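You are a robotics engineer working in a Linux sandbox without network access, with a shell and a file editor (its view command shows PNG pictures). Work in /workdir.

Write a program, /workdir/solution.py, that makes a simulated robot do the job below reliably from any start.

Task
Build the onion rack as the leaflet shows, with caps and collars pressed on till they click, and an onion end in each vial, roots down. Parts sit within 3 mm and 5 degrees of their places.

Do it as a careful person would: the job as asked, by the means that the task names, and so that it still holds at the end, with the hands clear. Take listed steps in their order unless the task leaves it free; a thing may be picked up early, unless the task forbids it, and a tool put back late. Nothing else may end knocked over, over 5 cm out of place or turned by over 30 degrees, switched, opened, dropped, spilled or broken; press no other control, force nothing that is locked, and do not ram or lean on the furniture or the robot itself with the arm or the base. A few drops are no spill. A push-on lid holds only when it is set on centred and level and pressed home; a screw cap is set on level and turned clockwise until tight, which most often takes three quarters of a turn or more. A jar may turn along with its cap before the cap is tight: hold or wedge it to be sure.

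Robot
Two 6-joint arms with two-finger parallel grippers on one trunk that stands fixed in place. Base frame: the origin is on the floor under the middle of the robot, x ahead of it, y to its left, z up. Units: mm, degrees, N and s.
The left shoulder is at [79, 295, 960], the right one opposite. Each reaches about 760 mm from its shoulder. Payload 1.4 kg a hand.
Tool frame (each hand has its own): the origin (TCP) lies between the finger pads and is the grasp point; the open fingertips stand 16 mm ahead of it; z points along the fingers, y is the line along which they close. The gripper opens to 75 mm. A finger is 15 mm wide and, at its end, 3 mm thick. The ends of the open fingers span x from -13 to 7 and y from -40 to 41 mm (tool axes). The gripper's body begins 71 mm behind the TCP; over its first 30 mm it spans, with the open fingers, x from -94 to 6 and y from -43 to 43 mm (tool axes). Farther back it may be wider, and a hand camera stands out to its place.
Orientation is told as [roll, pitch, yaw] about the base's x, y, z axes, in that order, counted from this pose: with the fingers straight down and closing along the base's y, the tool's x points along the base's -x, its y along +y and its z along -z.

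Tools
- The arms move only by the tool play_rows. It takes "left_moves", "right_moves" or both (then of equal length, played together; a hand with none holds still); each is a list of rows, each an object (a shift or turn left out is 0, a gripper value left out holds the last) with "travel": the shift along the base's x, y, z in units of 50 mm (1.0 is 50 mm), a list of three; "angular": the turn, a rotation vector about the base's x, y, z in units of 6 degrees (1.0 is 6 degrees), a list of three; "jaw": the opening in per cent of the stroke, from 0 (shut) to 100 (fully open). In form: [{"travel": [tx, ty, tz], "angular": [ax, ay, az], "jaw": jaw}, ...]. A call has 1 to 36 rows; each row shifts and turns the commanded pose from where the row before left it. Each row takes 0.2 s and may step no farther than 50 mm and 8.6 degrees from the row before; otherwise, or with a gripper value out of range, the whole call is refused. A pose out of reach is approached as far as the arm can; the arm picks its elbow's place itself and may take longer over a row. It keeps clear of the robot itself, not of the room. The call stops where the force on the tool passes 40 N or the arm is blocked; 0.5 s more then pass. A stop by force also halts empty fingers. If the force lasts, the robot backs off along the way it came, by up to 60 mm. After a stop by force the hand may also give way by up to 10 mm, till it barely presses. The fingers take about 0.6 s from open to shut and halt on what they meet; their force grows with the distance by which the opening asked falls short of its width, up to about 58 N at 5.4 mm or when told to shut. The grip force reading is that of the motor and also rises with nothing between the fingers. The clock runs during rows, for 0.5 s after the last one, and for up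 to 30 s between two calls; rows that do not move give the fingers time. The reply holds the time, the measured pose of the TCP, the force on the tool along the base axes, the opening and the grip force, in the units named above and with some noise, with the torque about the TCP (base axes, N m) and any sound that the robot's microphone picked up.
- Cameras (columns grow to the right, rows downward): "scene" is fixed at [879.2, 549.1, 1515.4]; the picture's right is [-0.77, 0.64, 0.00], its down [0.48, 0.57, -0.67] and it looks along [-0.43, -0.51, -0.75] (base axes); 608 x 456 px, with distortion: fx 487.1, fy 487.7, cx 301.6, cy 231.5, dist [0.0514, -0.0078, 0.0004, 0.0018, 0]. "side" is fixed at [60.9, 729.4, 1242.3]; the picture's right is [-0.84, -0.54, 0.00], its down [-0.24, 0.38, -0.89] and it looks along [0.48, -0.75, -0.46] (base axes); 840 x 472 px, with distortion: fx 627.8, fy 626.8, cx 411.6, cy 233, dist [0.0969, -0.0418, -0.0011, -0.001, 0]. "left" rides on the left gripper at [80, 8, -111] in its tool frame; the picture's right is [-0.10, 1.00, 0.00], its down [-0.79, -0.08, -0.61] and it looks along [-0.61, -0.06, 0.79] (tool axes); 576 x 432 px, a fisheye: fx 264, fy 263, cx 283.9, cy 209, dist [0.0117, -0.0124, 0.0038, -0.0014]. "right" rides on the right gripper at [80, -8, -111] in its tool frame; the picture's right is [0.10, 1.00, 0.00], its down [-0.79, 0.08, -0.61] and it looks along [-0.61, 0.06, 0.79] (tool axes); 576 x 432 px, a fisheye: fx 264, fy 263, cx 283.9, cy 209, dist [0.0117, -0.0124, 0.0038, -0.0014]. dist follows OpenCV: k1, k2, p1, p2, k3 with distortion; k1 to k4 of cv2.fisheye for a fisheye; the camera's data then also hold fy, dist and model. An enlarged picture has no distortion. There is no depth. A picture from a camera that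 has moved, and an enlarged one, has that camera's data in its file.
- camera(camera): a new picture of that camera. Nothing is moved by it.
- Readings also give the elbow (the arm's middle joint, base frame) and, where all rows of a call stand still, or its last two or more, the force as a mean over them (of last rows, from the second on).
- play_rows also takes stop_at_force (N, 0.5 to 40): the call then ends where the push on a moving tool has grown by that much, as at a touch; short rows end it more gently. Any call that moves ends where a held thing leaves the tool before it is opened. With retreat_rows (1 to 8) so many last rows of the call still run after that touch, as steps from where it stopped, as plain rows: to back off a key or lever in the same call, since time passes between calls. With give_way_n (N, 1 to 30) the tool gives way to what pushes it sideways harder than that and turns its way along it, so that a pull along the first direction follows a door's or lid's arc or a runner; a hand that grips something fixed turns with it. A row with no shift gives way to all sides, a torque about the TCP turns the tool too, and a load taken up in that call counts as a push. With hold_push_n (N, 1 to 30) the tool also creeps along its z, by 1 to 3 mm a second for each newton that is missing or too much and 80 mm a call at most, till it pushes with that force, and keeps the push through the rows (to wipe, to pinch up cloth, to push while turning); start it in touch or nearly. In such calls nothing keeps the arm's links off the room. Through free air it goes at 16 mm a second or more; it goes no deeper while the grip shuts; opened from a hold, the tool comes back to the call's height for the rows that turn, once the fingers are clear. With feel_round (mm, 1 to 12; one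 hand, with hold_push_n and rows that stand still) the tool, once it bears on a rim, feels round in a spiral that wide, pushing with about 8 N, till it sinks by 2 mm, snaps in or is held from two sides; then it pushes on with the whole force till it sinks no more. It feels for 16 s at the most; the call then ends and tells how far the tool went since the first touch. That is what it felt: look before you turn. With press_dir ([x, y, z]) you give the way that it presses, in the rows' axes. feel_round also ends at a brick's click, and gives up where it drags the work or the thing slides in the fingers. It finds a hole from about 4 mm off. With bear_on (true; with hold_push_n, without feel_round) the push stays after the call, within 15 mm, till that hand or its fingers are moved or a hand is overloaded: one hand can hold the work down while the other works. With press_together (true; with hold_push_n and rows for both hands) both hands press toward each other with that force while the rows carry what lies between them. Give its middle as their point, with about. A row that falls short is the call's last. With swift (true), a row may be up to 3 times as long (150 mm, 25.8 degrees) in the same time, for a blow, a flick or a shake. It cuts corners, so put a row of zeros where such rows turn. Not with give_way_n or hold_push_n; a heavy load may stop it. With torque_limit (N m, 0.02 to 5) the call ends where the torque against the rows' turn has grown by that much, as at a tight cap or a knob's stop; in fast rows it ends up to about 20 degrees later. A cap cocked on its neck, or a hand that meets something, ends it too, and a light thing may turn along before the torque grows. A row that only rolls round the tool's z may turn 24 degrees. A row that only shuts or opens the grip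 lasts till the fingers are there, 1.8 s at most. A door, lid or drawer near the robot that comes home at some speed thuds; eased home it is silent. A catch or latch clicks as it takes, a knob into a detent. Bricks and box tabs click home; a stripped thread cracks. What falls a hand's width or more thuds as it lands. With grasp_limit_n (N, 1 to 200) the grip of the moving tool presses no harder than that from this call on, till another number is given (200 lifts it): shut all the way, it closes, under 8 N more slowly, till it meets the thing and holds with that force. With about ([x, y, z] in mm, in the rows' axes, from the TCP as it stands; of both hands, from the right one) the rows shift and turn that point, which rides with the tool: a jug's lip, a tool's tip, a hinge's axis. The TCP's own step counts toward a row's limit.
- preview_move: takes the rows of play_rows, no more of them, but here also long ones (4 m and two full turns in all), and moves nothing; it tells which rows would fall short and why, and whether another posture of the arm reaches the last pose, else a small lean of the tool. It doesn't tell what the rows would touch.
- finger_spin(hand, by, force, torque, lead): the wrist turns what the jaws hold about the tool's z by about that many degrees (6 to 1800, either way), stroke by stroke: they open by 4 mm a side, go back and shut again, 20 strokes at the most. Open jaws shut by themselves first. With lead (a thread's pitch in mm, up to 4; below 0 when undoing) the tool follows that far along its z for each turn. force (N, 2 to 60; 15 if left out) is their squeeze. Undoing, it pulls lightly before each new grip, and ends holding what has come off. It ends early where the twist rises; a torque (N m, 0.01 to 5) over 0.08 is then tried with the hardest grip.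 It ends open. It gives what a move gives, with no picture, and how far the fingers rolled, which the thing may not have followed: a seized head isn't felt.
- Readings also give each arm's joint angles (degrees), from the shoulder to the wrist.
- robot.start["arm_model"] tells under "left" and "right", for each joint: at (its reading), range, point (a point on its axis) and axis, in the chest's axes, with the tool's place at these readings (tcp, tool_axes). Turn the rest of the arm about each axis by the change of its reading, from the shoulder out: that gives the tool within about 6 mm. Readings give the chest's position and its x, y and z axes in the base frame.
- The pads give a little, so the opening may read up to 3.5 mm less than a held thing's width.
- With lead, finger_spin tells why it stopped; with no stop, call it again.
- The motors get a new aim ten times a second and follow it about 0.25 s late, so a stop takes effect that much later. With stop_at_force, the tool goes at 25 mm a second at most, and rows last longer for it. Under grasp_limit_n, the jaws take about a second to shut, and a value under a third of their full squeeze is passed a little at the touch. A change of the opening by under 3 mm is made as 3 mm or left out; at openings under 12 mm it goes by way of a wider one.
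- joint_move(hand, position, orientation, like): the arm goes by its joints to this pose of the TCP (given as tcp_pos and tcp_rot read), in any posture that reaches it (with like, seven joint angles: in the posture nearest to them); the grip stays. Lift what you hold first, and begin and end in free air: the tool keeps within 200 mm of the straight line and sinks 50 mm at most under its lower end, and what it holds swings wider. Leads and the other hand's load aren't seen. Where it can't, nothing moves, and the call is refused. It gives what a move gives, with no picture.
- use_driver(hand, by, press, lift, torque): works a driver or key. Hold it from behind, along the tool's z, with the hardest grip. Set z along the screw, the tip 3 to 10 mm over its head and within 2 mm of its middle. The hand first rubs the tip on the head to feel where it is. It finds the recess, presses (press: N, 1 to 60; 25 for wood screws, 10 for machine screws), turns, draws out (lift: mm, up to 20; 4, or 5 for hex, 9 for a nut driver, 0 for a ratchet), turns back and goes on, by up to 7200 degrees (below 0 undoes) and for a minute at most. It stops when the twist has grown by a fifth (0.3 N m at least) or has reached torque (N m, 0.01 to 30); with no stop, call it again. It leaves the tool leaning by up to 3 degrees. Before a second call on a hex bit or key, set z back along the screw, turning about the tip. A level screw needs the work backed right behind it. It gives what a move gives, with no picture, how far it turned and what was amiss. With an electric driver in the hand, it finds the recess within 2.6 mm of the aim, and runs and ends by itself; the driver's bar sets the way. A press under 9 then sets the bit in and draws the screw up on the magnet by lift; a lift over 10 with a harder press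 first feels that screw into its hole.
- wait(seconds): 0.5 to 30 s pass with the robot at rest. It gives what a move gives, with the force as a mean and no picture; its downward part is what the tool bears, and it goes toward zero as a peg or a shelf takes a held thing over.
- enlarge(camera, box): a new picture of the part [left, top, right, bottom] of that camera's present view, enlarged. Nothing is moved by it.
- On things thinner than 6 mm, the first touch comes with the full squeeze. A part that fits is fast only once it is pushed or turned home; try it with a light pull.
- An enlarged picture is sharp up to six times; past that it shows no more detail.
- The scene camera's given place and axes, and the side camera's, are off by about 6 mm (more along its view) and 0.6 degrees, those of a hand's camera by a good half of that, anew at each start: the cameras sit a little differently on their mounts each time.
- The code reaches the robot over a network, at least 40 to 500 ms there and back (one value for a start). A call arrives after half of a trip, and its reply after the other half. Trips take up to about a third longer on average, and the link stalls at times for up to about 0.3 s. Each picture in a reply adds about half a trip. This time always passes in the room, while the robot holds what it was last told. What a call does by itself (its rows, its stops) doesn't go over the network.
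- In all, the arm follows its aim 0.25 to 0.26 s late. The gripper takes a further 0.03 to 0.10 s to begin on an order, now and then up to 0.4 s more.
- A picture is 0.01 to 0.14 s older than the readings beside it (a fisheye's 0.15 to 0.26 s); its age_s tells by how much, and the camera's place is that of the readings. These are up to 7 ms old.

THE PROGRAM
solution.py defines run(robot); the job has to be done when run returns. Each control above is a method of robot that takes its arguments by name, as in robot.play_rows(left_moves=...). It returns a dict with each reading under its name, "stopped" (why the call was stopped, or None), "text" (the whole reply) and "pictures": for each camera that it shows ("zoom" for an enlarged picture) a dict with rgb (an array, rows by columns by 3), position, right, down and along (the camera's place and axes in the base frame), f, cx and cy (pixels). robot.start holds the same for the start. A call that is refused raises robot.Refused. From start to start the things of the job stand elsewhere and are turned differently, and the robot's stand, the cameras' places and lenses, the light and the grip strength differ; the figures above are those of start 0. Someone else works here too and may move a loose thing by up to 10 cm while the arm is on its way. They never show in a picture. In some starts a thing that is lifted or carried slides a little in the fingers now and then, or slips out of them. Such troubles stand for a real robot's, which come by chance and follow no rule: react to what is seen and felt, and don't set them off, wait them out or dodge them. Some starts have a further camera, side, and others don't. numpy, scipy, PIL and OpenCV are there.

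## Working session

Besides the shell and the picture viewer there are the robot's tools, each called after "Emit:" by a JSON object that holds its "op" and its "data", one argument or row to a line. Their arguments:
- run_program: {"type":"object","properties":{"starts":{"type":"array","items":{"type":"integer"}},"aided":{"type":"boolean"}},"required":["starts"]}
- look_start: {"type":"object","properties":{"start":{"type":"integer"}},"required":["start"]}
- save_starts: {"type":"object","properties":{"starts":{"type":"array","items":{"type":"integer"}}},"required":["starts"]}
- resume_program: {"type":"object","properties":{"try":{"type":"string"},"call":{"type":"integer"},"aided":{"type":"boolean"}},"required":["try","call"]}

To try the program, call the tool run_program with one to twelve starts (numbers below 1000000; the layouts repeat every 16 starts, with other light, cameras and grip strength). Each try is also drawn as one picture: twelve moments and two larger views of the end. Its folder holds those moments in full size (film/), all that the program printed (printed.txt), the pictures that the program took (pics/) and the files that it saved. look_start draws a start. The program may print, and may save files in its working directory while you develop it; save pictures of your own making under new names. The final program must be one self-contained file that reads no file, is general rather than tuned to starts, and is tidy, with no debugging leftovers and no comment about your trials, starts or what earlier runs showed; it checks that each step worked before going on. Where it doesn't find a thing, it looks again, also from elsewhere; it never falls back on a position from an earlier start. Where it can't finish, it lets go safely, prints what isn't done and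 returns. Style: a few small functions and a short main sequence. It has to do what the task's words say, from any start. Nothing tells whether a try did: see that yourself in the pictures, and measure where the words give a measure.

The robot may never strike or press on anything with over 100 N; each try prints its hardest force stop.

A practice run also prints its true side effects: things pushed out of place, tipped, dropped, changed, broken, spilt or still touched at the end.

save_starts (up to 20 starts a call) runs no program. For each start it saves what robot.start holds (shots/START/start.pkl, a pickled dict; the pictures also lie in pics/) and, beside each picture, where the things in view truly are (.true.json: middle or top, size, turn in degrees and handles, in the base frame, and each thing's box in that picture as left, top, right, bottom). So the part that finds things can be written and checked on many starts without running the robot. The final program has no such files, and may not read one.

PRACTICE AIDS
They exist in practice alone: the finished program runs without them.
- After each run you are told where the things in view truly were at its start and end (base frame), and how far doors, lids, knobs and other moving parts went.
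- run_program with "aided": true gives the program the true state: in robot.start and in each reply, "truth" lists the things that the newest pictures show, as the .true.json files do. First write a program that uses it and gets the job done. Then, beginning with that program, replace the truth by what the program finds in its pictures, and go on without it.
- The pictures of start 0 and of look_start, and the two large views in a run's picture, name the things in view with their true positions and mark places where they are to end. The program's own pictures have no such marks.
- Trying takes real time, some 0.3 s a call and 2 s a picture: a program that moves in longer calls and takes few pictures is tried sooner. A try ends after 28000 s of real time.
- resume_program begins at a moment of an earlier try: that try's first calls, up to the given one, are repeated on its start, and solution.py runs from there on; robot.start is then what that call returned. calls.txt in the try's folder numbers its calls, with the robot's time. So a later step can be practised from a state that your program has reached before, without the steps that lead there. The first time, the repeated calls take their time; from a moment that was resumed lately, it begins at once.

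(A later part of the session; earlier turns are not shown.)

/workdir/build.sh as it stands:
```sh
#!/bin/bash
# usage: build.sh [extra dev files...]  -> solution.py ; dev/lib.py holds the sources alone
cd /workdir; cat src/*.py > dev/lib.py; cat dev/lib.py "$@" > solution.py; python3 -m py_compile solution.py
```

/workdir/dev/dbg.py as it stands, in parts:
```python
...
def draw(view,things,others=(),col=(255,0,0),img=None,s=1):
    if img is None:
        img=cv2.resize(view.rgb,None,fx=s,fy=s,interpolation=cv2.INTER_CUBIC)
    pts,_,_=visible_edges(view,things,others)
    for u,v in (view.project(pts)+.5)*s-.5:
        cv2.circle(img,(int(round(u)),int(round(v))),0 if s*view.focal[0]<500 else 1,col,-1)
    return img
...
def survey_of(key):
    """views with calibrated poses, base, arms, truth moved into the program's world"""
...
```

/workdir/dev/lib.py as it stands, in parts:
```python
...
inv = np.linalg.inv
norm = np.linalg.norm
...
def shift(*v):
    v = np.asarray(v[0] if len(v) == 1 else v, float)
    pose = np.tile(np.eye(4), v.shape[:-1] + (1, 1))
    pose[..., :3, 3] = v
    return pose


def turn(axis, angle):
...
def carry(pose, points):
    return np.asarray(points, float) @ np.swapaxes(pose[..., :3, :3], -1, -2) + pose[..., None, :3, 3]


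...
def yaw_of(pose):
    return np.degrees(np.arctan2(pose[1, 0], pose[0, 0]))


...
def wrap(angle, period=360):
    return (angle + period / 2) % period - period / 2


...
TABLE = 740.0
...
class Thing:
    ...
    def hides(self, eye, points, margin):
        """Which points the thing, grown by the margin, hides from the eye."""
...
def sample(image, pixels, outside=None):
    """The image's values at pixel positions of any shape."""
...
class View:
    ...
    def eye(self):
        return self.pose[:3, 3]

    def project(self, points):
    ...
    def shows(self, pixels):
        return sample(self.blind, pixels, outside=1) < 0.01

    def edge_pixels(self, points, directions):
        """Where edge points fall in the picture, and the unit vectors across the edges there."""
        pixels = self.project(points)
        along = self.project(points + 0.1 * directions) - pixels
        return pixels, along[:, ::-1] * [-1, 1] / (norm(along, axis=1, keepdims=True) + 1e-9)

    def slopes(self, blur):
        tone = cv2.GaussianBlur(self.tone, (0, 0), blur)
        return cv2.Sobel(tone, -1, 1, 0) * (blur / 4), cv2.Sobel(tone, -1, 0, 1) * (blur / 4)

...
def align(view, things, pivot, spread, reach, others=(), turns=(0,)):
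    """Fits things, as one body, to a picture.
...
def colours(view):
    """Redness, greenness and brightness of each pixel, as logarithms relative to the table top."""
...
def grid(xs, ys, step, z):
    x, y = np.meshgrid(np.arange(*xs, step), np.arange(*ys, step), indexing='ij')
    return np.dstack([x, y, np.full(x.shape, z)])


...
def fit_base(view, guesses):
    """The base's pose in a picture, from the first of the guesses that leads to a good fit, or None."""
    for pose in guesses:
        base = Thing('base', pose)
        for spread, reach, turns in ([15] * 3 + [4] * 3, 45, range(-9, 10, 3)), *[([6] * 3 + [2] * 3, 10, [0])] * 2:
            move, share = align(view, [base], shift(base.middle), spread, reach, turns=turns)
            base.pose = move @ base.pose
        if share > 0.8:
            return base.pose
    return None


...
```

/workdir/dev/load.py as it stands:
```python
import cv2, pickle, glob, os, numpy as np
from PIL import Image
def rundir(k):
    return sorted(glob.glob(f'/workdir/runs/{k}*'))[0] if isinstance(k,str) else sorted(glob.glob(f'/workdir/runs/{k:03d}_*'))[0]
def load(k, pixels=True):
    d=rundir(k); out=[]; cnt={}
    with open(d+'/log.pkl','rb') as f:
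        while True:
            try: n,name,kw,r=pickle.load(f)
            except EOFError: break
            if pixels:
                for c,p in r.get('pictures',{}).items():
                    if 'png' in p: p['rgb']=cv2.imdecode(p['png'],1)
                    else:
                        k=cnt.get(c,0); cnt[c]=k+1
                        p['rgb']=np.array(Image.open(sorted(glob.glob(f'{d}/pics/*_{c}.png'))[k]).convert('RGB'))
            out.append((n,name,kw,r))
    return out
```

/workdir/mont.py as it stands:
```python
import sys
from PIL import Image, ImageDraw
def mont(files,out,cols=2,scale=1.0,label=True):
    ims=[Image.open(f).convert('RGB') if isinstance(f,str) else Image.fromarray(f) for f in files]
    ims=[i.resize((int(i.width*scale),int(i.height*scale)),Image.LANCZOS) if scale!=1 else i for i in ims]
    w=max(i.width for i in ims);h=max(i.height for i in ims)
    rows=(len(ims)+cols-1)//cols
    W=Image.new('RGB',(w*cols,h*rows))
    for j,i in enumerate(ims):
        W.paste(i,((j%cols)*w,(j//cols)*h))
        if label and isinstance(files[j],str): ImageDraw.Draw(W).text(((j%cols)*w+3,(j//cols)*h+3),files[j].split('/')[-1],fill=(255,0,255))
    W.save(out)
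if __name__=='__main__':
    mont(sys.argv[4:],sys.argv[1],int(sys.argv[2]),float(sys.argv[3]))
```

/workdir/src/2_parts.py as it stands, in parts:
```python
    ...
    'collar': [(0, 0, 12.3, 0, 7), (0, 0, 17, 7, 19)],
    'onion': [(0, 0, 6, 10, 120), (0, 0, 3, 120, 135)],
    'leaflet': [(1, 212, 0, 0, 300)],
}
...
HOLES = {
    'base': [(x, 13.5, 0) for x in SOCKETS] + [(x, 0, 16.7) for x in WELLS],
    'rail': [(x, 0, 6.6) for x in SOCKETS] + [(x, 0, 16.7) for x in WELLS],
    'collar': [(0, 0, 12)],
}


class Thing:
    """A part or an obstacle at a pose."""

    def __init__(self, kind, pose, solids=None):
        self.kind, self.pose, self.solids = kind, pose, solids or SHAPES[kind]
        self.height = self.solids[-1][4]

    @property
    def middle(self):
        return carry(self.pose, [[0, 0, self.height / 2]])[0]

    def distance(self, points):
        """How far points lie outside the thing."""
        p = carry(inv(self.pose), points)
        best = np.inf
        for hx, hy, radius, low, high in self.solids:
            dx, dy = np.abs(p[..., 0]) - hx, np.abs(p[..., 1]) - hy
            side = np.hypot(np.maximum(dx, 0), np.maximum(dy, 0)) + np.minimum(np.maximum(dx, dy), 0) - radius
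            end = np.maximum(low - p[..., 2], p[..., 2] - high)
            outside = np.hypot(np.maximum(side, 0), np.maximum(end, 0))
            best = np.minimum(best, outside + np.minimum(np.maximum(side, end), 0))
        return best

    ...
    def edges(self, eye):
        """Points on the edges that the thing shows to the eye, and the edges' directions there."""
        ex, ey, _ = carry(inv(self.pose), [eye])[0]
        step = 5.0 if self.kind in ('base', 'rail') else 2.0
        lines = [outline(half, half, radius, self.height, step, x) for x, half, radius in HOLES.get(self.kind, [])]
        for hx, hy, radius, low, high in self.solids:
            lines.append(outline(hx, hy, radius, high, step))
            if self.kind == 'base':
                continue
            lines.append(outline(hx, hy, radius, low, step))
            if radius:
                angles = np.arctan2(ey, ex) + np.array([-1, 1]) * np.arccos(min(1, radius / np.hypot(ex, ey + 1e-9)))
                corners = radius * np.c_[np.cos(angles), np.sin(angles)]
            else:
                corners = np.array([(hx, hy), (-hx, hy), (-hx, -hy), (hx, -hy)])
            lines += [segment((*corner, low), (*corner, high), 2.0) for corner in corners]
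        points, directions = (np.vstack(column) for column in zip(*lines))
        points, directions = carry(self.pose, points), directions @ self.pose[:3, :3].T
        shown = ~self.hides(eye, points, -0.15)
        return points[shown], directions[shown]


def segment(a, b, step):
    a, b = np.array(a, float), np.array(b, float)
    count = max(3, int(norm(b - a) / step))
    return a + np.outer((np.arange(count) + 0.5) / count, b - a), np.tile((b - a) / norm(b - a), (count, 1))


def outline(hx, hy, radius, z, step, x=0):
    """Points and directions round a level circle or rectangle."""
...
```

View /tmp/m1.png

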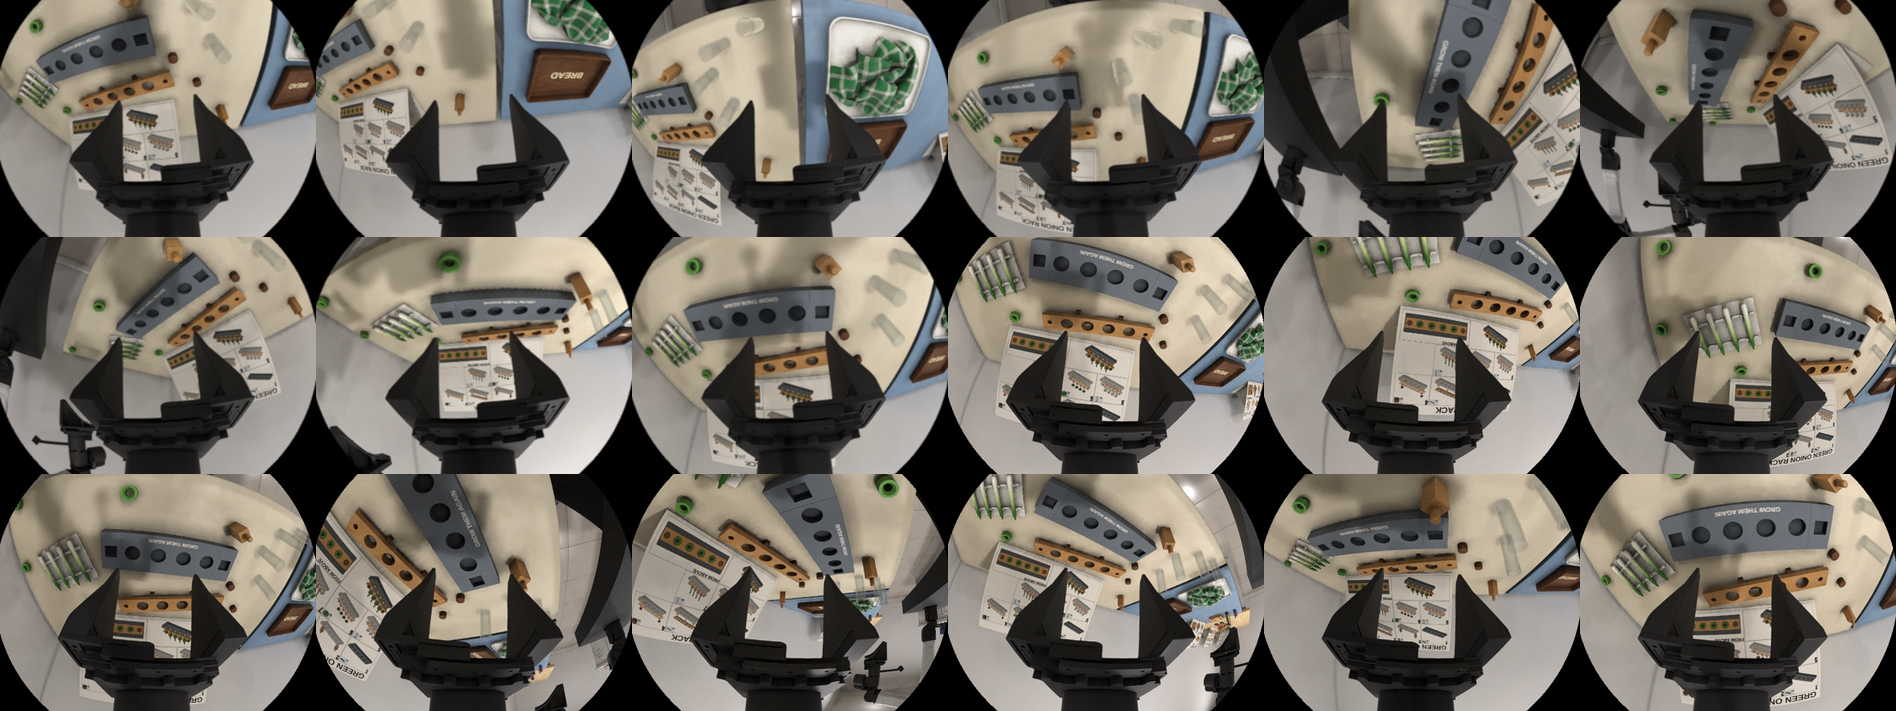

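```bash
cd /workdir/dev; cat > t13.py <<'E'
from dbg import *
import collections,pickle
keys=['006_start0','006_start4']+['007_start%d'%i for i in range(16,24)]+['015_start24','016_start17','016_start18','016_start19','016_start20','015_start22']
S=collections.defaultdict(list)
for key in keys:
    try: views,base,arms,things=survey_of(key)
    except Exception as e: print(key,e); continue
    row=[]
    for v in views:
        C=colours(v)
        for t in things:
            spots={'post':[[0,0,30]],'cap':[[0,0,10]],'vial':[[0,0,45]],'collar':[[0,0,8]],'rail':[[0,0,12]],'onion':[[0,0,22],[0,0,75],[0,0,112]],'base':[[0,30,28]]}[t.kind]
            for i,p in enumerate(carry(t.pose,spots)):
                px=v.project(p[None])
                if v.shows(px)[0] and norm(p-v.eye)<480 and not any(o.hides(v.eye,p[None],2)[0] for o in things if o is not t): S[t.kind+str(i)].append(sample(C,px)[0])
        G=grid((380,640),(-450,280),25,TABLE).reshape(-1,3); px=v.project(G); ok=v.shows(px)&(norm(G-v.eye,axis=1)<480)
        for o in things: ok&=~o.hides(v.eye,G,25)
        S['table']+=list(sample(C,px)[ok])
    print(key,len(views),end='; ')
print()
for k,v in S.items(): print(k.ljust(8),len(v),*[np.percentile(np.array(v)[:,i],[3,15,50,85,97]) for i in range(3)])
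E
python t13.py
```

```text
006_start0 18; 006_start4 18; 007_start16 18; 007_start17 18; 007_start18 18; 007_start19 18; 007_start20 18; 007_start21 18; 007_start22 18; 007_start23 18; 015_start24 18; 016_start17 18; 016_start18 18; 016_start19 18; 016_start20 18; 015_start22 18; 
base0    213 [-0.31 -0.3  -0.29 -0.27 -0.26] [-0.05 -0.04 -0.04 -0.03 -0.02] [-0.95 -0.77 -0.48 -0.36 -0.24]
post0    237 [0.48 0.55 0.65 0.72 0.76] [0.02 0.03 0.05 0.06 0.07] [-1.   -0.89 -0.68 -0.42 -0.2 ]
rail0    135 [-0.    0.47  0.55  0.58  0.61] [-0.01  0.02  0.04  0.05  0.06] [-0.67 -0.41 -0.34 -0.14  0.07]
vial0    442 [-0.08 -0.06 -0.05 -0.03  0.01] [-0.01  0.    0.01  0.01  0.01] [-0.3  -0.12 -0.02  0.05  0.14]
cap0     204 [0.27 0.46 0.51 0.57 0.62] [-0.07 -0.06 -0.05 -0.04 -0.02] [-1.62 -1.39 -0.94 -0.84 -0.49]
collar0  278 [-0.03  0.01  0.11  0.19  0.23] [0.01 0.05 0.45 0.54 0.62] [-2.49 -1.85 -0.99 -0.68 -0.42]
table    6786 [-0.02 -0.01  0.01  0.03  0.07] [-0.01 -0.    0.    0.01  0.05] [-0.5  -0.21  0.02  0.15  0.24]
onion0   359 [-0.11 -0.1  -0.08 -0.06 -0.04] [-0.02 -0.01 -0.01 -0.    0.  ] [-0.51 -0.27 -0.    0.21  0.28]
onion1   312 [0.07 0.11 0.13 0.15 0.17] [0.13 0.2  0.22 0.24 0.25] [-0.83 -0.54 -0.28 -0.14 -0.08]
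onion2   265 [-0.05  0.04  0.12  0.17  0.2 ] [0.12 0.39 0.57 0.64 0.72] [-1.38 -1.2  -1.01 -0.87 -0.56]
```

```bash
cd /workdir; python - <<'E'
import re
p='src/2_parts.py'; s=open(p).read()
s=s.replace("""    'onion': [(0, 0, 6, 10, 120), (0, 0, 3, 120, 135)],
""","""    'onion': [(0, 0, 4.4, 0, 120), (0, 0, 0.1, 120, 135)],
""")
s=s.replace("""    'collar': [(0, 0, 12)],
}
""","""    'collar': [(0, 0, 12)],
}
# An onion's outline above its roots, as (radius, height).
ONION = [(4.7, 12), (6.1, 21), (5.3, 40), (4.9, 70), (4.5, 121), (2.5, 126), (2.2, 129), (0.3, 135)]
""")
s=s.replace("""        ex, ey, _ = carry(inv(self.pose), [eye])[0]
        step = 5.0 if self.kind in ('base', 'rail') else 2.0
        lines = [outline(half, half, radius, self.height, step, x) for x, half, radius in HOLES.get(self.kind, [])]
""","""        ex, ey, _ = carry(inv(self.pose), [eye])[0] + 1e-9
        points, directions = (np.vstack(column) for column in zip(*self.lines(ex, ey)))
        points, directions = carry(self.pose, points), directions @ self.pose[:3, :3].T
        shown = ~self.hides(eye, points, -0.15)
        return points[shown], directions[shown]

    def lines(self, ex, ey):
        \"\"\"The thing's edges and its outline from one side, in its own axes.\"\"\"
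        if self.kind == 'onion':
            sides = np.outer([-1, 1], [-ey, ex]) / np.hypot(ex, ey)
            return [segment((*a * side, low), (*b * side, high), 2.0)
                    for side in sides for (a, low), (b, high) in zip(ONION, ONION[1:])]
        step = 5.0 if self.kind in ('base', 'rail', 'leaflet') else 2.0
        lines = [outline(half, half, radius, self.height, step, x) for x, half, radius in HOLES.get(self.kind, [])]
""")
s=s.replace("np.hypot(ex, ey + 1e-9)","np.hypot(ex, ey)")
s=s.replace("""        points, directions = (np.vstack(column) for column in zip(*lines))
        points, directions = carry(self.pose, points), directions @ self.pose[:3, :3].T
        shown = ~self.hides(eye, points, -0.15)
        return points[shown], directions[shown]
""","""        return lines
""")
s=s.replace("""    def distance(self, points):""","""    @property
    def rims(self):
        points = [outline(hx, hy, radius, z, 14)[0] for hx, hy, radius, *ends in self.solids for z in ends]
        return carry(self.pose, np.vstack(points))

    def distance(self, points):""")
open(p,'w').write(s)
E
cat > dev/find.py <<'E'


def likeness(view, kind):
    """How much each pixel looks like a kind of part, from 0 to 1, and whether it tells anything."""
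    red, green, bright = np.moveaxis(colours(view), 2, 0)
    if kind == 'vial':
        return np.clip(-red / 0.03 - 0.5, 0, 1), (np.abs(red) < 0.14) & (np.abs(green) < 0.05) & (bright > -0.8)
    if kind in ('collar', 'onion'):
        return np.clip((green - 0.06) / 0.35, 0, 1), True
    return np.clip(red / 0.15 - 1.3, 0, 1) * ((green < -0.01) == (kind == 'cap')), True


def vote(views, kind, points, known):
    """For points in space, the share of the views in which they look like the kind, leaving out the known things."""
    votes, weights = np.zeros((2, *points.shape[:-1]), np.float32)
    for view in views:
        like, telling = likeness(view, kind)
        telling = (1 - view.blind) * telling
        for thing in known:
            paint(telling, view.project(thing.rims), 0)
        pixels = view.project(points)
        weight = sample(telling, pixels, outside=0) * np.clip(2 - norm(points - view.eye, axis=-1) / 330, 0, 1)
        votes += weight * sample(like, pixels)
        weights += weight
    return votes / (weights + 0.15)


def attitudes(kind):
    """The ways in which a kind of part rests over the origin."""
    if kind == 'rail':
        return [turn('z', yaw) @ shift(0, 0, height) for yaw in range(0, 180, 3) for height in (12, 0)]
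    if kind == 'onion':
        return [turn('z', yaw) @ shift(-80, 0, height) @ turn('y', 90) for yaw in range(0, 360, 5) for height in (19, 5.5)]
    return [np.eye(4)]


def candidates(views, kind, known, area):
    """Poses at which the views' colours speak for a kind of part, each with its merit, the best first."""
    heights = np.arange(6, 84, 15) if kind in ('post', 'vial') else np.arange(5, 24, 6.5)
    cells = grid(*area, 4, TABLE)
    votes = vote(views, kind, cells + heights[:, None, None, None] * Z, known)
    half = 4 * int(np.abs(Thing(kind, attitudes(kind)[0]).rims[:, :2]).max() / 4 + 5)
    window = grid((-half, half + 1), (-half, half + 1), 4, 0) + heights[:, None, None, None] * Z
    merits = []
    for pose in attitudes(kind):
        distance = Thing(kind, pose).distance(window)
        inside = np.clip(0.3 - distance / 3, 0, 1)
        if kind == 'onion':
            inside *= np.interp(carry(inv(pose), window)[..., 2], [30, 105], [-0.3, 1])
        around = (distance > 7) & (distance < 15) & inside.any(axis=(1, 2), keepdims=True)
        kernels = inside / np.abs(inside).sum() - around / around.sum()
        merits.append(sum(cv2.filter2D(layer, -1, kernel, borderType=0) for layer, kernel in zip(votes, kernels) if kernel.any()))
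    merit, best = np.max(merits, 0), np.argmax(merits, 0)
    peaks = np.argwhere((merit == ndimage.maximum_filter(merit, 9)) & (merit > 0.1))
    found = [(merit[i, j], shift(cells[i, j]) @ attitudes(kind)[best[i, j]]) for i, j in peaks]
    return sorted(found, key=lambda candidate: -candidate[0])


def paint(image, pixels, value, margin=3):
    hull = cv2.convexHull(np.clip(pixels, -3000, 3000).astype(np.int32))
    cv2.fillConvexPoly(image, hull, value)
    cv2.polylines(image, [hull], True, value, margin)


def confirm(views, part, others):
    """Fits a part in the views that show it best, and gives the share of its edges that they confirm."""
    def sight(view):
        points = part.rims
        shown = view.shows(view.project(points)) & ~np.any([other.hides(view.eye, points, 0) for other in others], 0)
        return shown.mean() ** 3 / norm(part.middle - view.eye)
    turns = range(-45, 45, 9) if part.kind == 'post' else (0,)
    yaw = 0.01 if part.kind in ('cap', 'vial', 'collar') else 3
    fits = [align(view, [part], shift(part.middle), [4, 4, 1.5, 0.01, 0.01, yaw], 7, others, turns)
            for view in sorted(views, key=sight)[-3:]]
    part.pose = max(fits, key=lambda fit: fit[1])[0] @ part.pose
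    return np.mean([share for _, share in fits])


def find_leaflet(views):
    """The leaning leaflet, by the edges of its board."""
    poses = np.array([shift(x, y, TABLE) @ turn('z', yaw) @ turn('y', 28)
                      for x in range(600, 860, 8) for y in range(-300, 200, 8) for yaw in (-6, -3, 0, 3, 6)])
    corners = [(0, -212, 300), (0, -212, 0), (0, 212, 0), (0, 212, 300)]
    points, directions = (np.vstack(column) for column in zip(*(segment(corners[i - 1], corners[i], 25) for i in range(4))))
    points, directions = carry(poses, points), directions @ np.swapaxes(poses[:, :3, :3], 1, 2)
    merit = 0
    for view in views:
        pixels, across = view.edge_pixels(points.reshape(-1, 3), directions.reshape(-1, 3))
        du, dv = (sample(slope, pixels) for slope in view.slopes(2))
        cu, cv = across[:, :1], across[:, 1:]
        contrast = norm(du * cu + dv * cv, axis=1) - norm(dv * cu - du * cv, axis=1)
        merit += (np.clip(contrast / 0.5, -1, 1) * view.shows(pixels)).reshape(len(poses), -1).mean(1)
    return Thing('leaflet', poses[merit.argmax()]), merit.max()
E
./build.sh; cd dev; cat > t14.py <<'E'
from dbg import *
import time
exec(open('find.py').read())
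keys=['006_start0','006_start4']+['007_start%d'%i for i in range(16,24)]+['015_start24']
for key in sys.argv[1:] or keys:
    views,base,arms,things=survey_of(key); t0=time.time()
    leaf,m=find_leaflet(views); known=[Thing('base',base),leaf]
    print(key,'leaflet',leaf.pose[:2,3],'%.0f %.1f %.1fs'%(yaw_of(leaf.pose),m,time.time()-t0))
    for kind,n in(('rail',1),('post',2),('cap',2),('onion',4),('collar',4),('vial',4)):
        t0=time.time(); out=[]; C=candidates(views,kind,known,((230,830),(-660,450)))[:n+2]
        for m,P in C:
            t=Thing(kind,P); sh=confirm(views,t,known); T=min([s for s in things if s.kind==kind],key=lambda s:norm(s.middle-t.middle)); e=norm(T.middle-t.middle)
            ang=np.degrees(np.arccos(np.clip(T.pose[:3,2]@t.pose[:3,2],-1,1))) if kind=='onion' else wrap(yaw_of(T.pose)-yaw_of(t.pose),90)*(kind in('rail','post'))
            out.append('%.2f/%.2f:'%(m,sh)+('%.0f,%.0f'%(e,ang) if e<25 else str(t.middle.astype(int)[:2])))
            if len(out)<=n: known.append(t)
        print('  ',kind,*out,'%.0fs'%(time.time()-t0))
    if len(sys.argv)==2: mont([draw(v,known) for v in views],'/tmp/m1.png',6,.55)
E
python t14.py
```

```text
006_start0 leaflet [792. -60.] 6 5.8 2.6s
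   rail 0.62/0.93:1,-0 0.17/0.14:[455 337] 0.17/0.12:[436 295] 1s
   post 0.66/0.71:1,1 0.61/0.79:3,1 1s
   cap 0.75/0.72:9,-0 0.65/0.65:9,-0 0.29/0.37:[651  -7] 0.29/0.36:[665  98] 0s
   onion 0.52/0.21:[ 403 -340] 0.50/0.14:[ 424 -403] 0.49/0.75:9,0 0.49/0.20:[ 441 -249] 0.49/0.21:[ 414 -183] 0.49/0.46:8,5 1s
   collar 0.85/0.93:2,-0 0.84/0.90:[ 406 -128] 0.72/0.87:1,0 0.61/0.76:[ 399 -374] 0.27/0.35:[ 634 -328] 0.26/0.37:[ 675 -405] 1s
   vial 0.54/0.56:9,0 0.51/0.67:11,-0 0.48/0.27:[816 159] 0.42/0.65:5,-0 0.42/0.45:[300 434] 0.37/0.29:[250 434] 1s
006_start4 leaflet [ 664. -212.] 0 6.1 2.5s
   rail 0.69/0.84:5,0 0.21/0.19:[471 218] 0.17/0.17:[519 235] 1s
   post 0.58/0.75:6,0 0.53/0.55:2,-4 1s
   cap 0.71/0.56:8,-0 0.70/0.46:4,-0 0.56/0.40:[763 440] 0.54/0.41:[568 432] 0s
   onion 0.50/0.28:[ 367 -394] 0.49/0.24:[ 287 -453] 0.49/0.30:[ 389 -441] 0.48/0.24:[ 316 -511] 0.47/0.24:[ 293 -380] 0.47/0.24:[ 275 -313] 1s
   collar 0.80/0.91:2,-0 0.77/0.81:4,0 0.50/0.51:[ 368 -431] 0.38/0.33:[416 410] 0.31/0.36:[415 449] 0.29/0.39:[456 432] 1s
   vial 0.59/0.56:[280 402] 0.57/0.53:5,0 0.48/0.57:10,0 0.41/0.53:3,-0 0.36/0.36:[480 429] 0.35/0.43:[706 -10] 1s
007_start16 leaflet [784. -60.] 6 5.3 2.5s
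   rail 0.64/0.85:1,-0 0.17/0.19:[452 320] 0.17/0.14:[438 292] 1s
   post 0.66/0.75:1,1 0.64/0.84:2,2 1s
   cap 0.74/0.69:2,-0 0.58/0.59:4,-0 0.23/0.35:[664 105] 0.23/0.35:[655  -6] 0s
   onion 0.50/0.27:[ 405 -335] 0.50/0.19:[ 425 -404] 0.49/0.73:9,0 0.48/0.20:[ 402 -198] 0.48/0.18:[ 450 -248] 0.45/0.70:9,1 1s
   collar 0.85/0.90:2,-0 0.84/0.89:[ 406 -131] 0.70/0.77:2,0 0.65/0.59:[ 400 -376] 0.24/0.33:[ 632 -339] 0.21/0.31:[ 673 -408] 1s
   vial 0.54/0.49:7,0 0.52/0.54:12,-0 0.48/0.44:[816 142] 0.46/0.59:5,-0 0.41/0.43:[302 432] 0.41/0.32:[253 435] 1s
007_start17 leaflet [ 656. -140.] 0 6.9 2.5s
   rail 0.72/0.88:2,0 0.19/0.21:[462  51] 0.19/0.16:[789 234] 1s
   post 0.64/0.61:2,0 0.57/0.65:7,-3 1s
   cap 0.74/0.74:7,-0 0.69/0.55:5,0 0.30/0.44:[ 551 -128] 0.27/0.36:[534  -5] 0s
   onion 0.56/0.37:[381 443] 0.53/0.31:[ 452 -504] 0.52/0.76:1,0 0.51/0.43:[ 627 -342] 0.51/0.30:[ 485 -557] 0.50/0.26:[ 574 -291] 1s
   collar 0.80/0.84:[ 286 -189] 0.74/0.69:[ 260 -509] 0.60/0.80:1,0 0.54/0.71:2,0 0.27/0.35:[ 503 -351] 0.26/0.37:[ 525 -421] 1s
   vial 0.49/0.52:10,-0 0.45/0.20:[810  21] 0.44/0.08:[ 814 -351] 0.42/0.19:[715  63] 0.39/0.57:4,0 0.39/0.47:[296 372] 1s
007_start18 leaflet [ 712. -196.] -6 5.9 2.5s
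   rail 0.70/0.94:3,-0 0.22/0.21:[736 249] 0.22/0.15:[675 213] 1s
   post 0.60/0.82:3,-1 0.57/0.71:6,-3 1s
   cap 0.72/0.79:4,0 0.67/0.74:5,0 0.57/0.48:[641 441] 0.48/0.47:[755 442] 0s
   onion 0.53/0.28:[ 418 -485] 0.53/0.21:[ 421 -337] 0.52/0.75:5,0 0.52/0.20:[ 325 -341] 0.52/0.36:[ 449 -552] 0.51/0.24:[ 454 -391] 1s
   collar 0.82/0.88:3,-0 0.72/0.67:7,0 0.60/0.73:[ 438 -370] 0.43/0.66:[ 430 -521] 0.42/0.38:[476 405] 0.34/0.32:[444 399] 1s
   vial 0.58/0.42:[265 438] 0.57/0.34:[813  -6] 0.52/0.57:9,0 0.47/0.58:4,-0 0.46/0.70:2,0 0.45/0.41:[335 437] 1s
007_start19 leaflet [ 688. -108.] 0 6.4 2.6s
   rail 0.71/0.91:3,0 0.25/0.21:[633 101] 0.21/0.18:[736 265] 1s
   post 0.68/0.71:1,1 0.60/0.76:3,2 1s
   cap 0.77/0.81:3,-0 0.66/0.74:3,0 0.52/0.41:[637 434] 0.50/0.37:[740 446] 0s
   onion 0.53/0.25:[ 467 -499] 0.52/0.30:[ 460 -373] 0.52/0.25:[ 501 -547] 0.52/0.45:[458 443] 0.51/0.19:[ 356 -308] 0.51/0.36:[ 499 -434] 1s
   collar 0.83/0.83:[ 364 -174] 0.79/0.83:[ 351 -345] 0.66/0.72:2,-0 0.52/0.34:[479 403] 0.34/0.40:[492 435] 0.31/0.45:[533 444] 1s
   vial 0.58/0.39:[271 442] 0.42/0.56:7,-0 0.35/0.51:[733  88] 0.33/0.65:3,-0 0.32/0.35:[ 238 -250] 0.31/0.42:[518 395] 1s
007_start20 leaflet [ 648. -212.] 3 6.2 2.5s
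   rail 0.69/0.88:4,0 0.20/0.17:[466 216] 0.20/0.18:[468 217] 1s
   post 0.58/0.80:8,0 0.54/0.69:2,-3 1s
   cap 0.75/0.70:3,-0 0.72/0.60:7,-0 0.53/0.43:[754 435] 0.48/0.46:[572 438] 0s
   onion 0.50/0.27:[ 362 -392] 0.50/0.27:[ 392 -439] 0.49/0.23:[ 288 -456] 0.49/0.24:[ 312 -509] 0.47/0.20:[ 291 -380] 0.47/0.41:[383 441] 1s
   collar 0.80/0.93:1,-0 0.76/0.71:7,0 0.57/0.72:[ 362 -428] 0.41/0.32:[411 406] 0.37/0.43:[451 433] 0.30/0.44:[416 433] 1s
   vial 0.56/0.59:5,0 0.49/0.27:[814 -77] 0.44/0.65:9,0 0.41/0.38:[686  -8] 0.41/0.57:3,-0 0.39/0.49:[248 331] 1s
007_start21 leaflet [ 752. -108.] 3 6.3 2.5s
   rail 0.68/0.84:1,-0 0.26/0.13:[406 110] 0.16/0.14:[456 268] 1s
   post 0.66/0.74:5,0 0.63/0.75:5,2 1s
   cap 0.77/0.69:8,0 0.75/0.67:7,-0 0.28/0.44:[645 -81] 0.23/0.47:[639  33] 0s
   onion 0.54/0.32:[ 643 -512] 0.53/0.24:[ 613 -462] 0.51/0.21:[ 452 -279] 0.50/0.34:[ 512 -309] 0.49/0.23:[ 454 -321] 0.49/0.23:[ 488 -366] 1s
   collar 0.83/0.87:2,0 0.81/0.86:[ 460 -355] 0.44/0.62:[ 481 -297] 0.23/0.33:[ 644 -353] 0.22/0.33:[ 643 -276] 0.22/0.33:[ 644 -390] 1s
   vial 0.56/0.47:7,-0 0.55/0.63:5,0 0.48/0.12:[810  92] 0.47/0.59:4,-0 0.43/0.28:[253 436] 0.34/0.29:[308 432] 1s
007_start22 leaflet [ 680. -148.] -3 6.7 2.5s
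   rail 0.71/0.94:1,0 0.19/0.24:[486  54] 0.18/0.20:[471 122] 1s
   post 0.67/0.72:2,-0 0.60/0.58:1,0 1s
   cap 0.74/0.88:12,0 0.71/0.76:4,0 0.31/0.33:[ 543 -145] 0.29/0.37:[560 -34] 0s
   onion 0.58/0.45:[385 436] 0.51/0.25:[ 388 -486] 0.51/0.77:1,0 0.51/0.80:1,0 0.51/0.81:1,0 0.50/0.34:[ 425 -547] 1s
   collar 0.84/0.86:3,0 0.81/0.84:4,0 0.74/0.66:[ 320 -408] 0.62/0.71:[ 403 -517] 0.29/0.41:[ 549 -323] 0.28/0.29:[ 567 -435] 1s
   vial 0.40/0.42:[ 238 -154] 0.40/0.53:[303 376] 0.39/0.39:[ 244 -106] 0.37/0.42:[230 370] 0.35/0.35:[237 -38] 0.35/0.31:[231  71] 1s
007_start23 leaflet [712.  28.] 0 5.9 2.4s
   rail 0.70/0.93:3,0 0.19/0.16:[507 162] 0.17/0.12:[413 258] 1s
   post 0.73/0.72:1,-1 0.64/0.56:2,-3 1s
   cap 0.72/0.83:7,0 0.57/0.78:8,-0 0.30/0.51:[562 -55] 0.28/0.34:[535  63] 0s
   onion 0.56/0.56:5,0 0.55/0.62:4,0 0.55/0.53:9,6 0.55/0.49:6,2 0.53/0.21:[ 704 -296] 0.53/0.22:[ 377 -365] 1s
   collar 0.84/0.93:[ 333 -195] 0.83/0.86:3,-0 0.78/0.82:4,-0 0.73/0.60:[ 670 -286] 1s
   vial 0.60/0.45:[253 438] 0.54/0.59:7,-0 0.45/0.24:[ 252 -376] 0.44/0.33:[ 249 -336] 0.43/0.19:[815 235] 0.41/0.49:[242 326] 1s
015_start24 leaflet [712. -92.] -6 5.6 2.5s
   rail 0.73/0.81:2,1 0.24/0.13:[414  81] 0.20/0.19:[564  27] 1s
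   post 0.66/0.75:3,-1 0.65/0.76:1,0 1s
   cap 0.77/0.79:6,0 0.75/0.75:4,0 0.27/0.47:[591 -46] 0.24/0.34:[ 590 -148] 0s
   onion 0.59/0.39:[441 441] 0.55/0.60:[485 442] 0.50/0.65:3,1 0.50/0.19:[ 363 -313] 0.50/0.49:8,4 0.49/0.48:8,6 1s
   collar 0.86/0.86:2,0 0.83/0.84:2,-0 0.77/0.69:[ 326 -488] 0.71/0.68:[ 356 -353] 0.26/0.40:[ 626 -382] 0.25/0.29:[ 623 -319] 1s
   vial 0.58/0.25:[806  99] 0.53/0.62:7,0 0.47/0.57:3,-0 0.47/0.37:[258 438] 0.34/0.39:[508 437] 0.32/0.34:[561 363] 1s
```

```bash
cd /workdir; python - <<'E'
p='dev/find.py'; s=open(p).read()
s=s.replace("""    if kind == 'vial':
        return np.clip(-red / 0.03 - 0.5, 0, 1), (np.abs(red) < 0.14) & (np.abs(green) < 0.05) & (bright > -0.8)
""","""    if kind == 'table':
        return 1.0 * ((red > -0.04) & (bright > -0.8)), (red < 0.15) & (green < 0.08)
    if kind == 'vial':
        return np.clip(-red / 0.03 - 0.5, 0, 1), (np.abs(red) < 0.14) & (np.abs(green) < 0.05) & (bright > -0.8)
""")
s=s.replace("""def vote(views, kind, points, known):""","""def vote(views, kind, points, known, table=None):""")
s=s.replace("""        for thing in known:
            paint""","""        if kind == 'vial':
            border = view.project(np.vstack(table.lines(0, 0)[0][:1]) + table.pose[:3, 3])
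            telling *= cv2.fillPoly(np.zeros_like(telling), [border.astype(np.int32)], 1)
        for thing in known:
            paint""")
s=s.replace("def candidates(views, kind, known, area):","def candidates(views, kind, known, table):")
s=s.replace("cells = grid(*area, 4, TABLE)","low, high = table.rims.min(0), table.rims.max(0)\n    cells = grid((low[0], high[0]), (low[1], high[1]), 4, TABLE)")
s=s.replace("None] * Z, known)","None] * Z, known, table)")
s=s.replace("(-6, -3, 0, 3, 6)","range(-9, 10, 3)")
s+='''

def find_table(views, known):
    """The part of the table top that is in reach, as the rectangle that has the table's colour."""
    cells = grid((170, 830), (-720, 560), 5, TABLE)
    top = vote(views, 'table', cells, known) > 0.5
    labels = ndimage.label(ndimage.binary_opening(top, iterations=2))[0]
    top = labels == np.bincount(labels.ravel(), top.ravel() * (labels.ravel() > 0)).argmax()
    xs, ys = cells[top.sum(1) > 60, 0, 0], cells[0, top.sum(0) > 25, 1]
    centre = (xs[0] + 830) / 2, (ys[0] + ys[-1]) / 2, TABLE
    return Thing('table', shift(centre), [((830 - xs[0]) / 2, (ys[-1] - ys[0]) / 2, 0, -30, 0)])
'''
open(p,'w').write(s)
p='dev/t14.py'; s=open(p).read()
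s=s.replace("('onion',4),('collar',4)","('collar',4),('onion',4)").replace("((230,830),(-660,450))","table")
s=s.replace("    print(key,'leaflet',","    table=find_table(views,known); print(key,table.rims.min(0)[:2],table.rims.max(0)[1],'leaflet',")
s=s.replace("    if len(sys.argv)==2:","""    G=grid((150,950),(-720,600),2.5,TABLE); st=[]
    for v in views:
        px=v.project(G); c=sample(v.rgb.astype(np.float32),px); c[~v.shows(px)]=np.nan; c[norm(G-v.eye,axis=2)>650]=np.nan; st.append(c)
    import warnings; warnings.simplefilter('ignore')
    m=np.nan_to_num(np.nanmedian(st,axis=0)).astype(np.uint8)
    for t in known+[table]:
        for p in t.rims: cv2.circle(m,(int((p[1]+720)/2.5),int((p[0]-150)/2.5)),0,(255,0,0))
    ims.append(m[::-1,::-1].copy()); mont(ims,'/tmp/m2.png',3,1)
    if len(sys.argv)==2:""").replace("for key in sys","ims=[]\nfor key in sys")
open(p,'w').write(s)
E
cd dev; python t14.py | grep -v -e rail -e post
```

```text
006_start0 [ 330. -525.] 415.0 leaflet [792. -60.] 6 5.8 3.8s
   cap 0.75/0.71:8,-0 0.64/0.68:9,-0 0.30/0.31:[653  -8] 0.28/0.34:[657  94] 0s
   collar 0.86/0.93:2,-0 0.86/0.88:1,0 0.85/0.90:[ 406 -128] 0.79/0.88:[ 398 -374] 0.26/0.37:[ 676 -406] 0.25/0.33:[ 616 -304] 1s
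   onion 0.49/0.76:8,0 0.49/0.45:11,8 0.49/0.74:5,1 0.48/0.47:8,5 0.45/0.22:[ 627 -284] 0.44/0.25:[ 670 -357] 1s
   vial 0.54/0.59:8,0 0.53/0.66:10,-0 0.42/0.65:5,-0 0.36/0.38:[ 516 -310] 0.28/0.57:3,0 0.21/0.32:[ 533 -351] 1s
006_start4 [ 220. -630.] 310.0 leaflet [ 664. -212.] 0 6.1 3.6s
   cap 0.72/0.44:2,-0 0.71/0.47:4,-0 0.22/0.43:[ 532 -260] 0.20/0.29:[ 507 -151] 0s
   collar 0.79/0.75:2,-0 0.78/0.81:4,0 0.73/0.72:[ 299 -489] 0.73/0.71:[ 363 -429] 0.28/0.31:[ 544 -527] 0.25/0.30:[ 528 -415] 1s
   onion 0.46/0.66:5,0 0.45/0.67:5,0 0.45/0.69:5,1 0.44/0.69:4,0 0.40/0.28:[ 546 -441] 0.39/0.22:[ 550 -399] 1s
   vial 0.57/0.54:5,0 0.48/0.58:8,0 0.40/0.50:3,-0 0.31/0.58:5,0 0.30/0.40:[708  -1] 0.26/0.43:[ 427 -401] 1s
007_start16 [ 335. -525.] 410.0 leaflet [784. -60.] 6 5.3 3.6s
   cap 0.74/0.67:2,-0 0.59/0.61:2,-0 0.24/0.42:[672 100] 0.22/0.44:[655  -5] 0s
   collar 0.85/0.86:3,0 0.84/0.90:2,-0 0.84/0.88:[ 406 -131] 0.79/0.73:[ 397 -376] 0.24/0.31:[ 622 -295] 0.22/0.33:[ 674 -407] 1s
   onion 0.48/0.71:9,0 0.45/0.70:10,1 0.45/0.68:5,1 0.44/0.22:[ 628 -284] 0.44/0.66:12,4 0.40/0.23:[ 660 -361] 1s
   vial 0.55/0.53:11,-0 0.54/0.57:8,0 0.46/0.60:5,-0 0.37/0.62:5,0 0.35/0.44:[ 513 -317] 0.23/0.45:[ 533 -355] 1s
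007_start17 [ 230. -585.] 360.0 leaflet [ 656. -140.] 0 6.9 3.6s
   cap 0.72/0.75:7,-0 0.70/0.56:5,0 0.29/0.43:[ 551 -128] 0.27/0.29:[524 -21] 0s
   collar 0.81/0.85:[ 286 -189] 0.79/0.74:2,0 0.79/0.71:1,0 0.74/0.68:[ 260 -509] 0.28/0.38:[ 489 -317] 0.26/0.41:[ 526 -418] 1s
   onion 0.52/0.77:1,0 0.50/0.73:1,0 0.50/0.65:1,0 0.49/0.67:1,0 0.47/0.25:[ 506 -298] 0.45/0.22:[ 542 -413] 1s
   vial 0.49/0.55:10,-0 0.39/0.57:4,0 0.33/0.31:[705  63] 0.32/0.58:11,0 0.31/0.42:5,-0 0.30/0.44:[ 389 -319] 1s
007_start18 [ 290. -625.] 315.0 leaflet [ 712. -196.] -9 6.3 3.6s
   cap 0.72/0.79:4,0 0.68/0.73:5,0 0.24/0.39:[ 554 -195] 0.24/0.31:[557 -90] 0s
   collar 0.82/0.87:3,-0 0.82/0.88:[ 440 -369] 0.78/0.84:3,0 0.78/0.70:[ 428 -520] 0.29/0.34:[ 640 -471] 0.27/0.32:[ 612 -357] 1s
   onion 0.53/0.77:5,0 0.51/0.73:5,0 0.50/0.47:9,5 0.48/0.51:6,3 0.47/0.29:[ 638 -381] 0.46/0.32:[ 625 -344] 1s
   vial 0.53/0.58:9,0 0.50/0.58:4,-0 0.46/0.77:2,0 0.43/0.60:6,-0 0.25/0.42:[ 509 -362] 0.17/0.48:[300 301] 1s
007_start19 [ 295. -625.] 315.0 leaflet [ 688. -108.] 0 6.4 3.7s
   cap 0.78/0.82:3,-0 0.66/0.71:3,0 0.38/0.46:[ 600 -185] 0.14/0.42:[598 -69] 0s
   collar 0.81/0.83:[ 364 -174] 0.80/0.78:2,-0 0.79/0.76:2,-0 0.78/0.83:[ 351 -345] 0.24/0.31:[ 649 -389] 0.23/0.38:[ 648 -436] 1s
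   onion 0.47/0.73:3,0 0.46/0.62:5,0 0.46/0.70:5,0 0.42/0.71:6,1 0.41/0.16:[ 668 -382] 0.40/0.29:[ 669 -426] 1s
   vial 0.42/0.56:7,-0 0.31/0.63:3,-0 0.25/0.64:2,0 0.25/0.33:[718  88] 0.24/0.36:[306 207] 0.22/0.64:4,-0 1s
007_start20 [ 215. -630.] 315.0 leaflet [ 648. -212.] 3 6.2 3.6s
   cap 0.75/0.69:3,-0 0.72/0.57:6,-0 0.28/0.41:[ 530 -258] 0.23/0.45:[ 513 -148] 0s
   collar 0.78/0.93:1,-0 0.76/0.71:2,0 0.74/0.73:[ 362 -428] 0.74/0.70:[ 298 -487] 0.25/0.33:[ 531 -412] 0.24/0.36:[ 542 -522] 1s
   onion 0.44/0.68:4,1 0.43/0.71:5,1 0.42/0.73:5,0 0.41/0.69:4,0 0.39/0.16:[ 543 -400] 0.37/0.26:[ 554 -478] 1s
   vial 0.57/0.56:4,0 0.44/0.64:9,0 0.41/0.50:2,-0 0.34/0.35:[677  -9] 0.28/0.46:[ 425 -397] 0.23/0.55:2,0 1s
007_start21 [ 335. -530.] 405.0 leaflet [ 752. -108.] 3 6.3 3.1s
   cap 0.77/0.68:8,0 0.76/0.68:7,-0 0.29/0.36:[647 -84] 0.23/0.45:[639  33] 0s
   collar 0.83/0.87:2,0 0.80/0.84:[ 480 -295] 0.80/0.86:[ 460 -355] 0.70/0.68:4,-0 0.22/0.32:[ 645 -271] 0.22/0.31:[ 643 -313] 1s
   onion 0.49/0.74:3,0 0.49/0.66:5,0 0.47/0.67:4,1 0.45/0.54:13,1 0.45/0.38:[ 658 -344] 0.44/0.22:[ 663 -307] 1s
   vial 0.57/0.48:7,-0 0.54/0.60:5,0 0.47/0.61:4,-0 0.22/0.48:[ 545 -326] 0.22/0.57:9,0 0.19/0.24:[349 318] 1s
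007_start22 [ 240. -580.] 360.0 leaflet [ 680. -148.] -3 6.7 3.1s
   cap 0.76/0.89:13,0 0.71/0.78:12,0 0.30/0.40:[ 550 -135] 0.29/0.42:[563 -36] 0s
   collar 0.84/0.82:1,0 0.81/0.69:3,0 0.77/0.54:[ 405 -516] 0.75/0.66:[ 320 -408] 0.28/0.38:[ 554 -323] 0.26/0.35:[ 567 -440] 1s
   onion 0.52/0.77:1,0 0.51/0.81:1,0 0.51/0.81:2,0 0.50/0.78:2,0 0.46/0.21:[ 564 -308] 0.45/0.19:[ 580 -389] 1s
   vial 0.33/0.66:4,0 0.28/0.33:[260 252] 0.26/0.66:4,-0 0.23/0.44:[275 214] 0.23/0.44:[ 451 -345] 0.22/0.41:[ 447 -313] 1s
007_start23 [ 270. -475.] 460.0 leaflet [712.  28.] 0 5.9 3.7s
   cap 0.73/0.84:7,0 0.55/0.75:7,-0 0.29/0.43:[562 -54] 0.28/0.32:[535  63] 0s
   collar 0.84/0.93:[ 333 -195] 0.83/0.86:3,-0 0.78/0.81:4,-0 0.73/0.59:[ 670 -286] 0.26/0.37:[ 582 -338] 0.26/0.39:[ 572 -256] 1s
   onion 0.54/0.54:4,0 0.54/0.62:4,0 0.53/0.49:5,2 0.53/0.57:6,3 0.49/0.32:[ 591 -327] 0.48/0.27:[ 589 -208] 1s
   vial 0.54/0.58:6,-0 0.38/0.46:[279 385] 0.37/0.62:5,0 0.35/0.66:1,0 0.33/0.58:6,-0 0.25/0.41:[318 427] 1s
015_start24 [ 280. -580.] 355.0 leaflet [712. -84.] -9 6.1 3.7s
   cap 0.75/0.79:6,0 0.74/0.72:4,0 0.26/0.36:[583 -37] 0.23/0.47:[ 592 -154] 0s
   collar 0.84/0.86:2,0 0.84/0.84:2,-0 0.80/0.75:[ 356 -353] 0.78/0.71:[ 326 -488] 0.24/0.34:[ 626 -303] 0.24/0.28:[ 627 -430] 1s
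   onion 0.50/0.65:4,1 0.49/0.50:7,3 0.49/0.48:8,6 0.49/0.64:4,1 0.45/0.19:[ 644 -350] 0.45/0.21:[ 642 -386] 1s
   vial 0.54/0.63:10,0 0.47/0.59:3,-0 0.33/0.56:2,-0 0.27/0.61:4,-0 0.18/0.37:[ 519 -325] 0.18/0.37:[296 202] 1s
```

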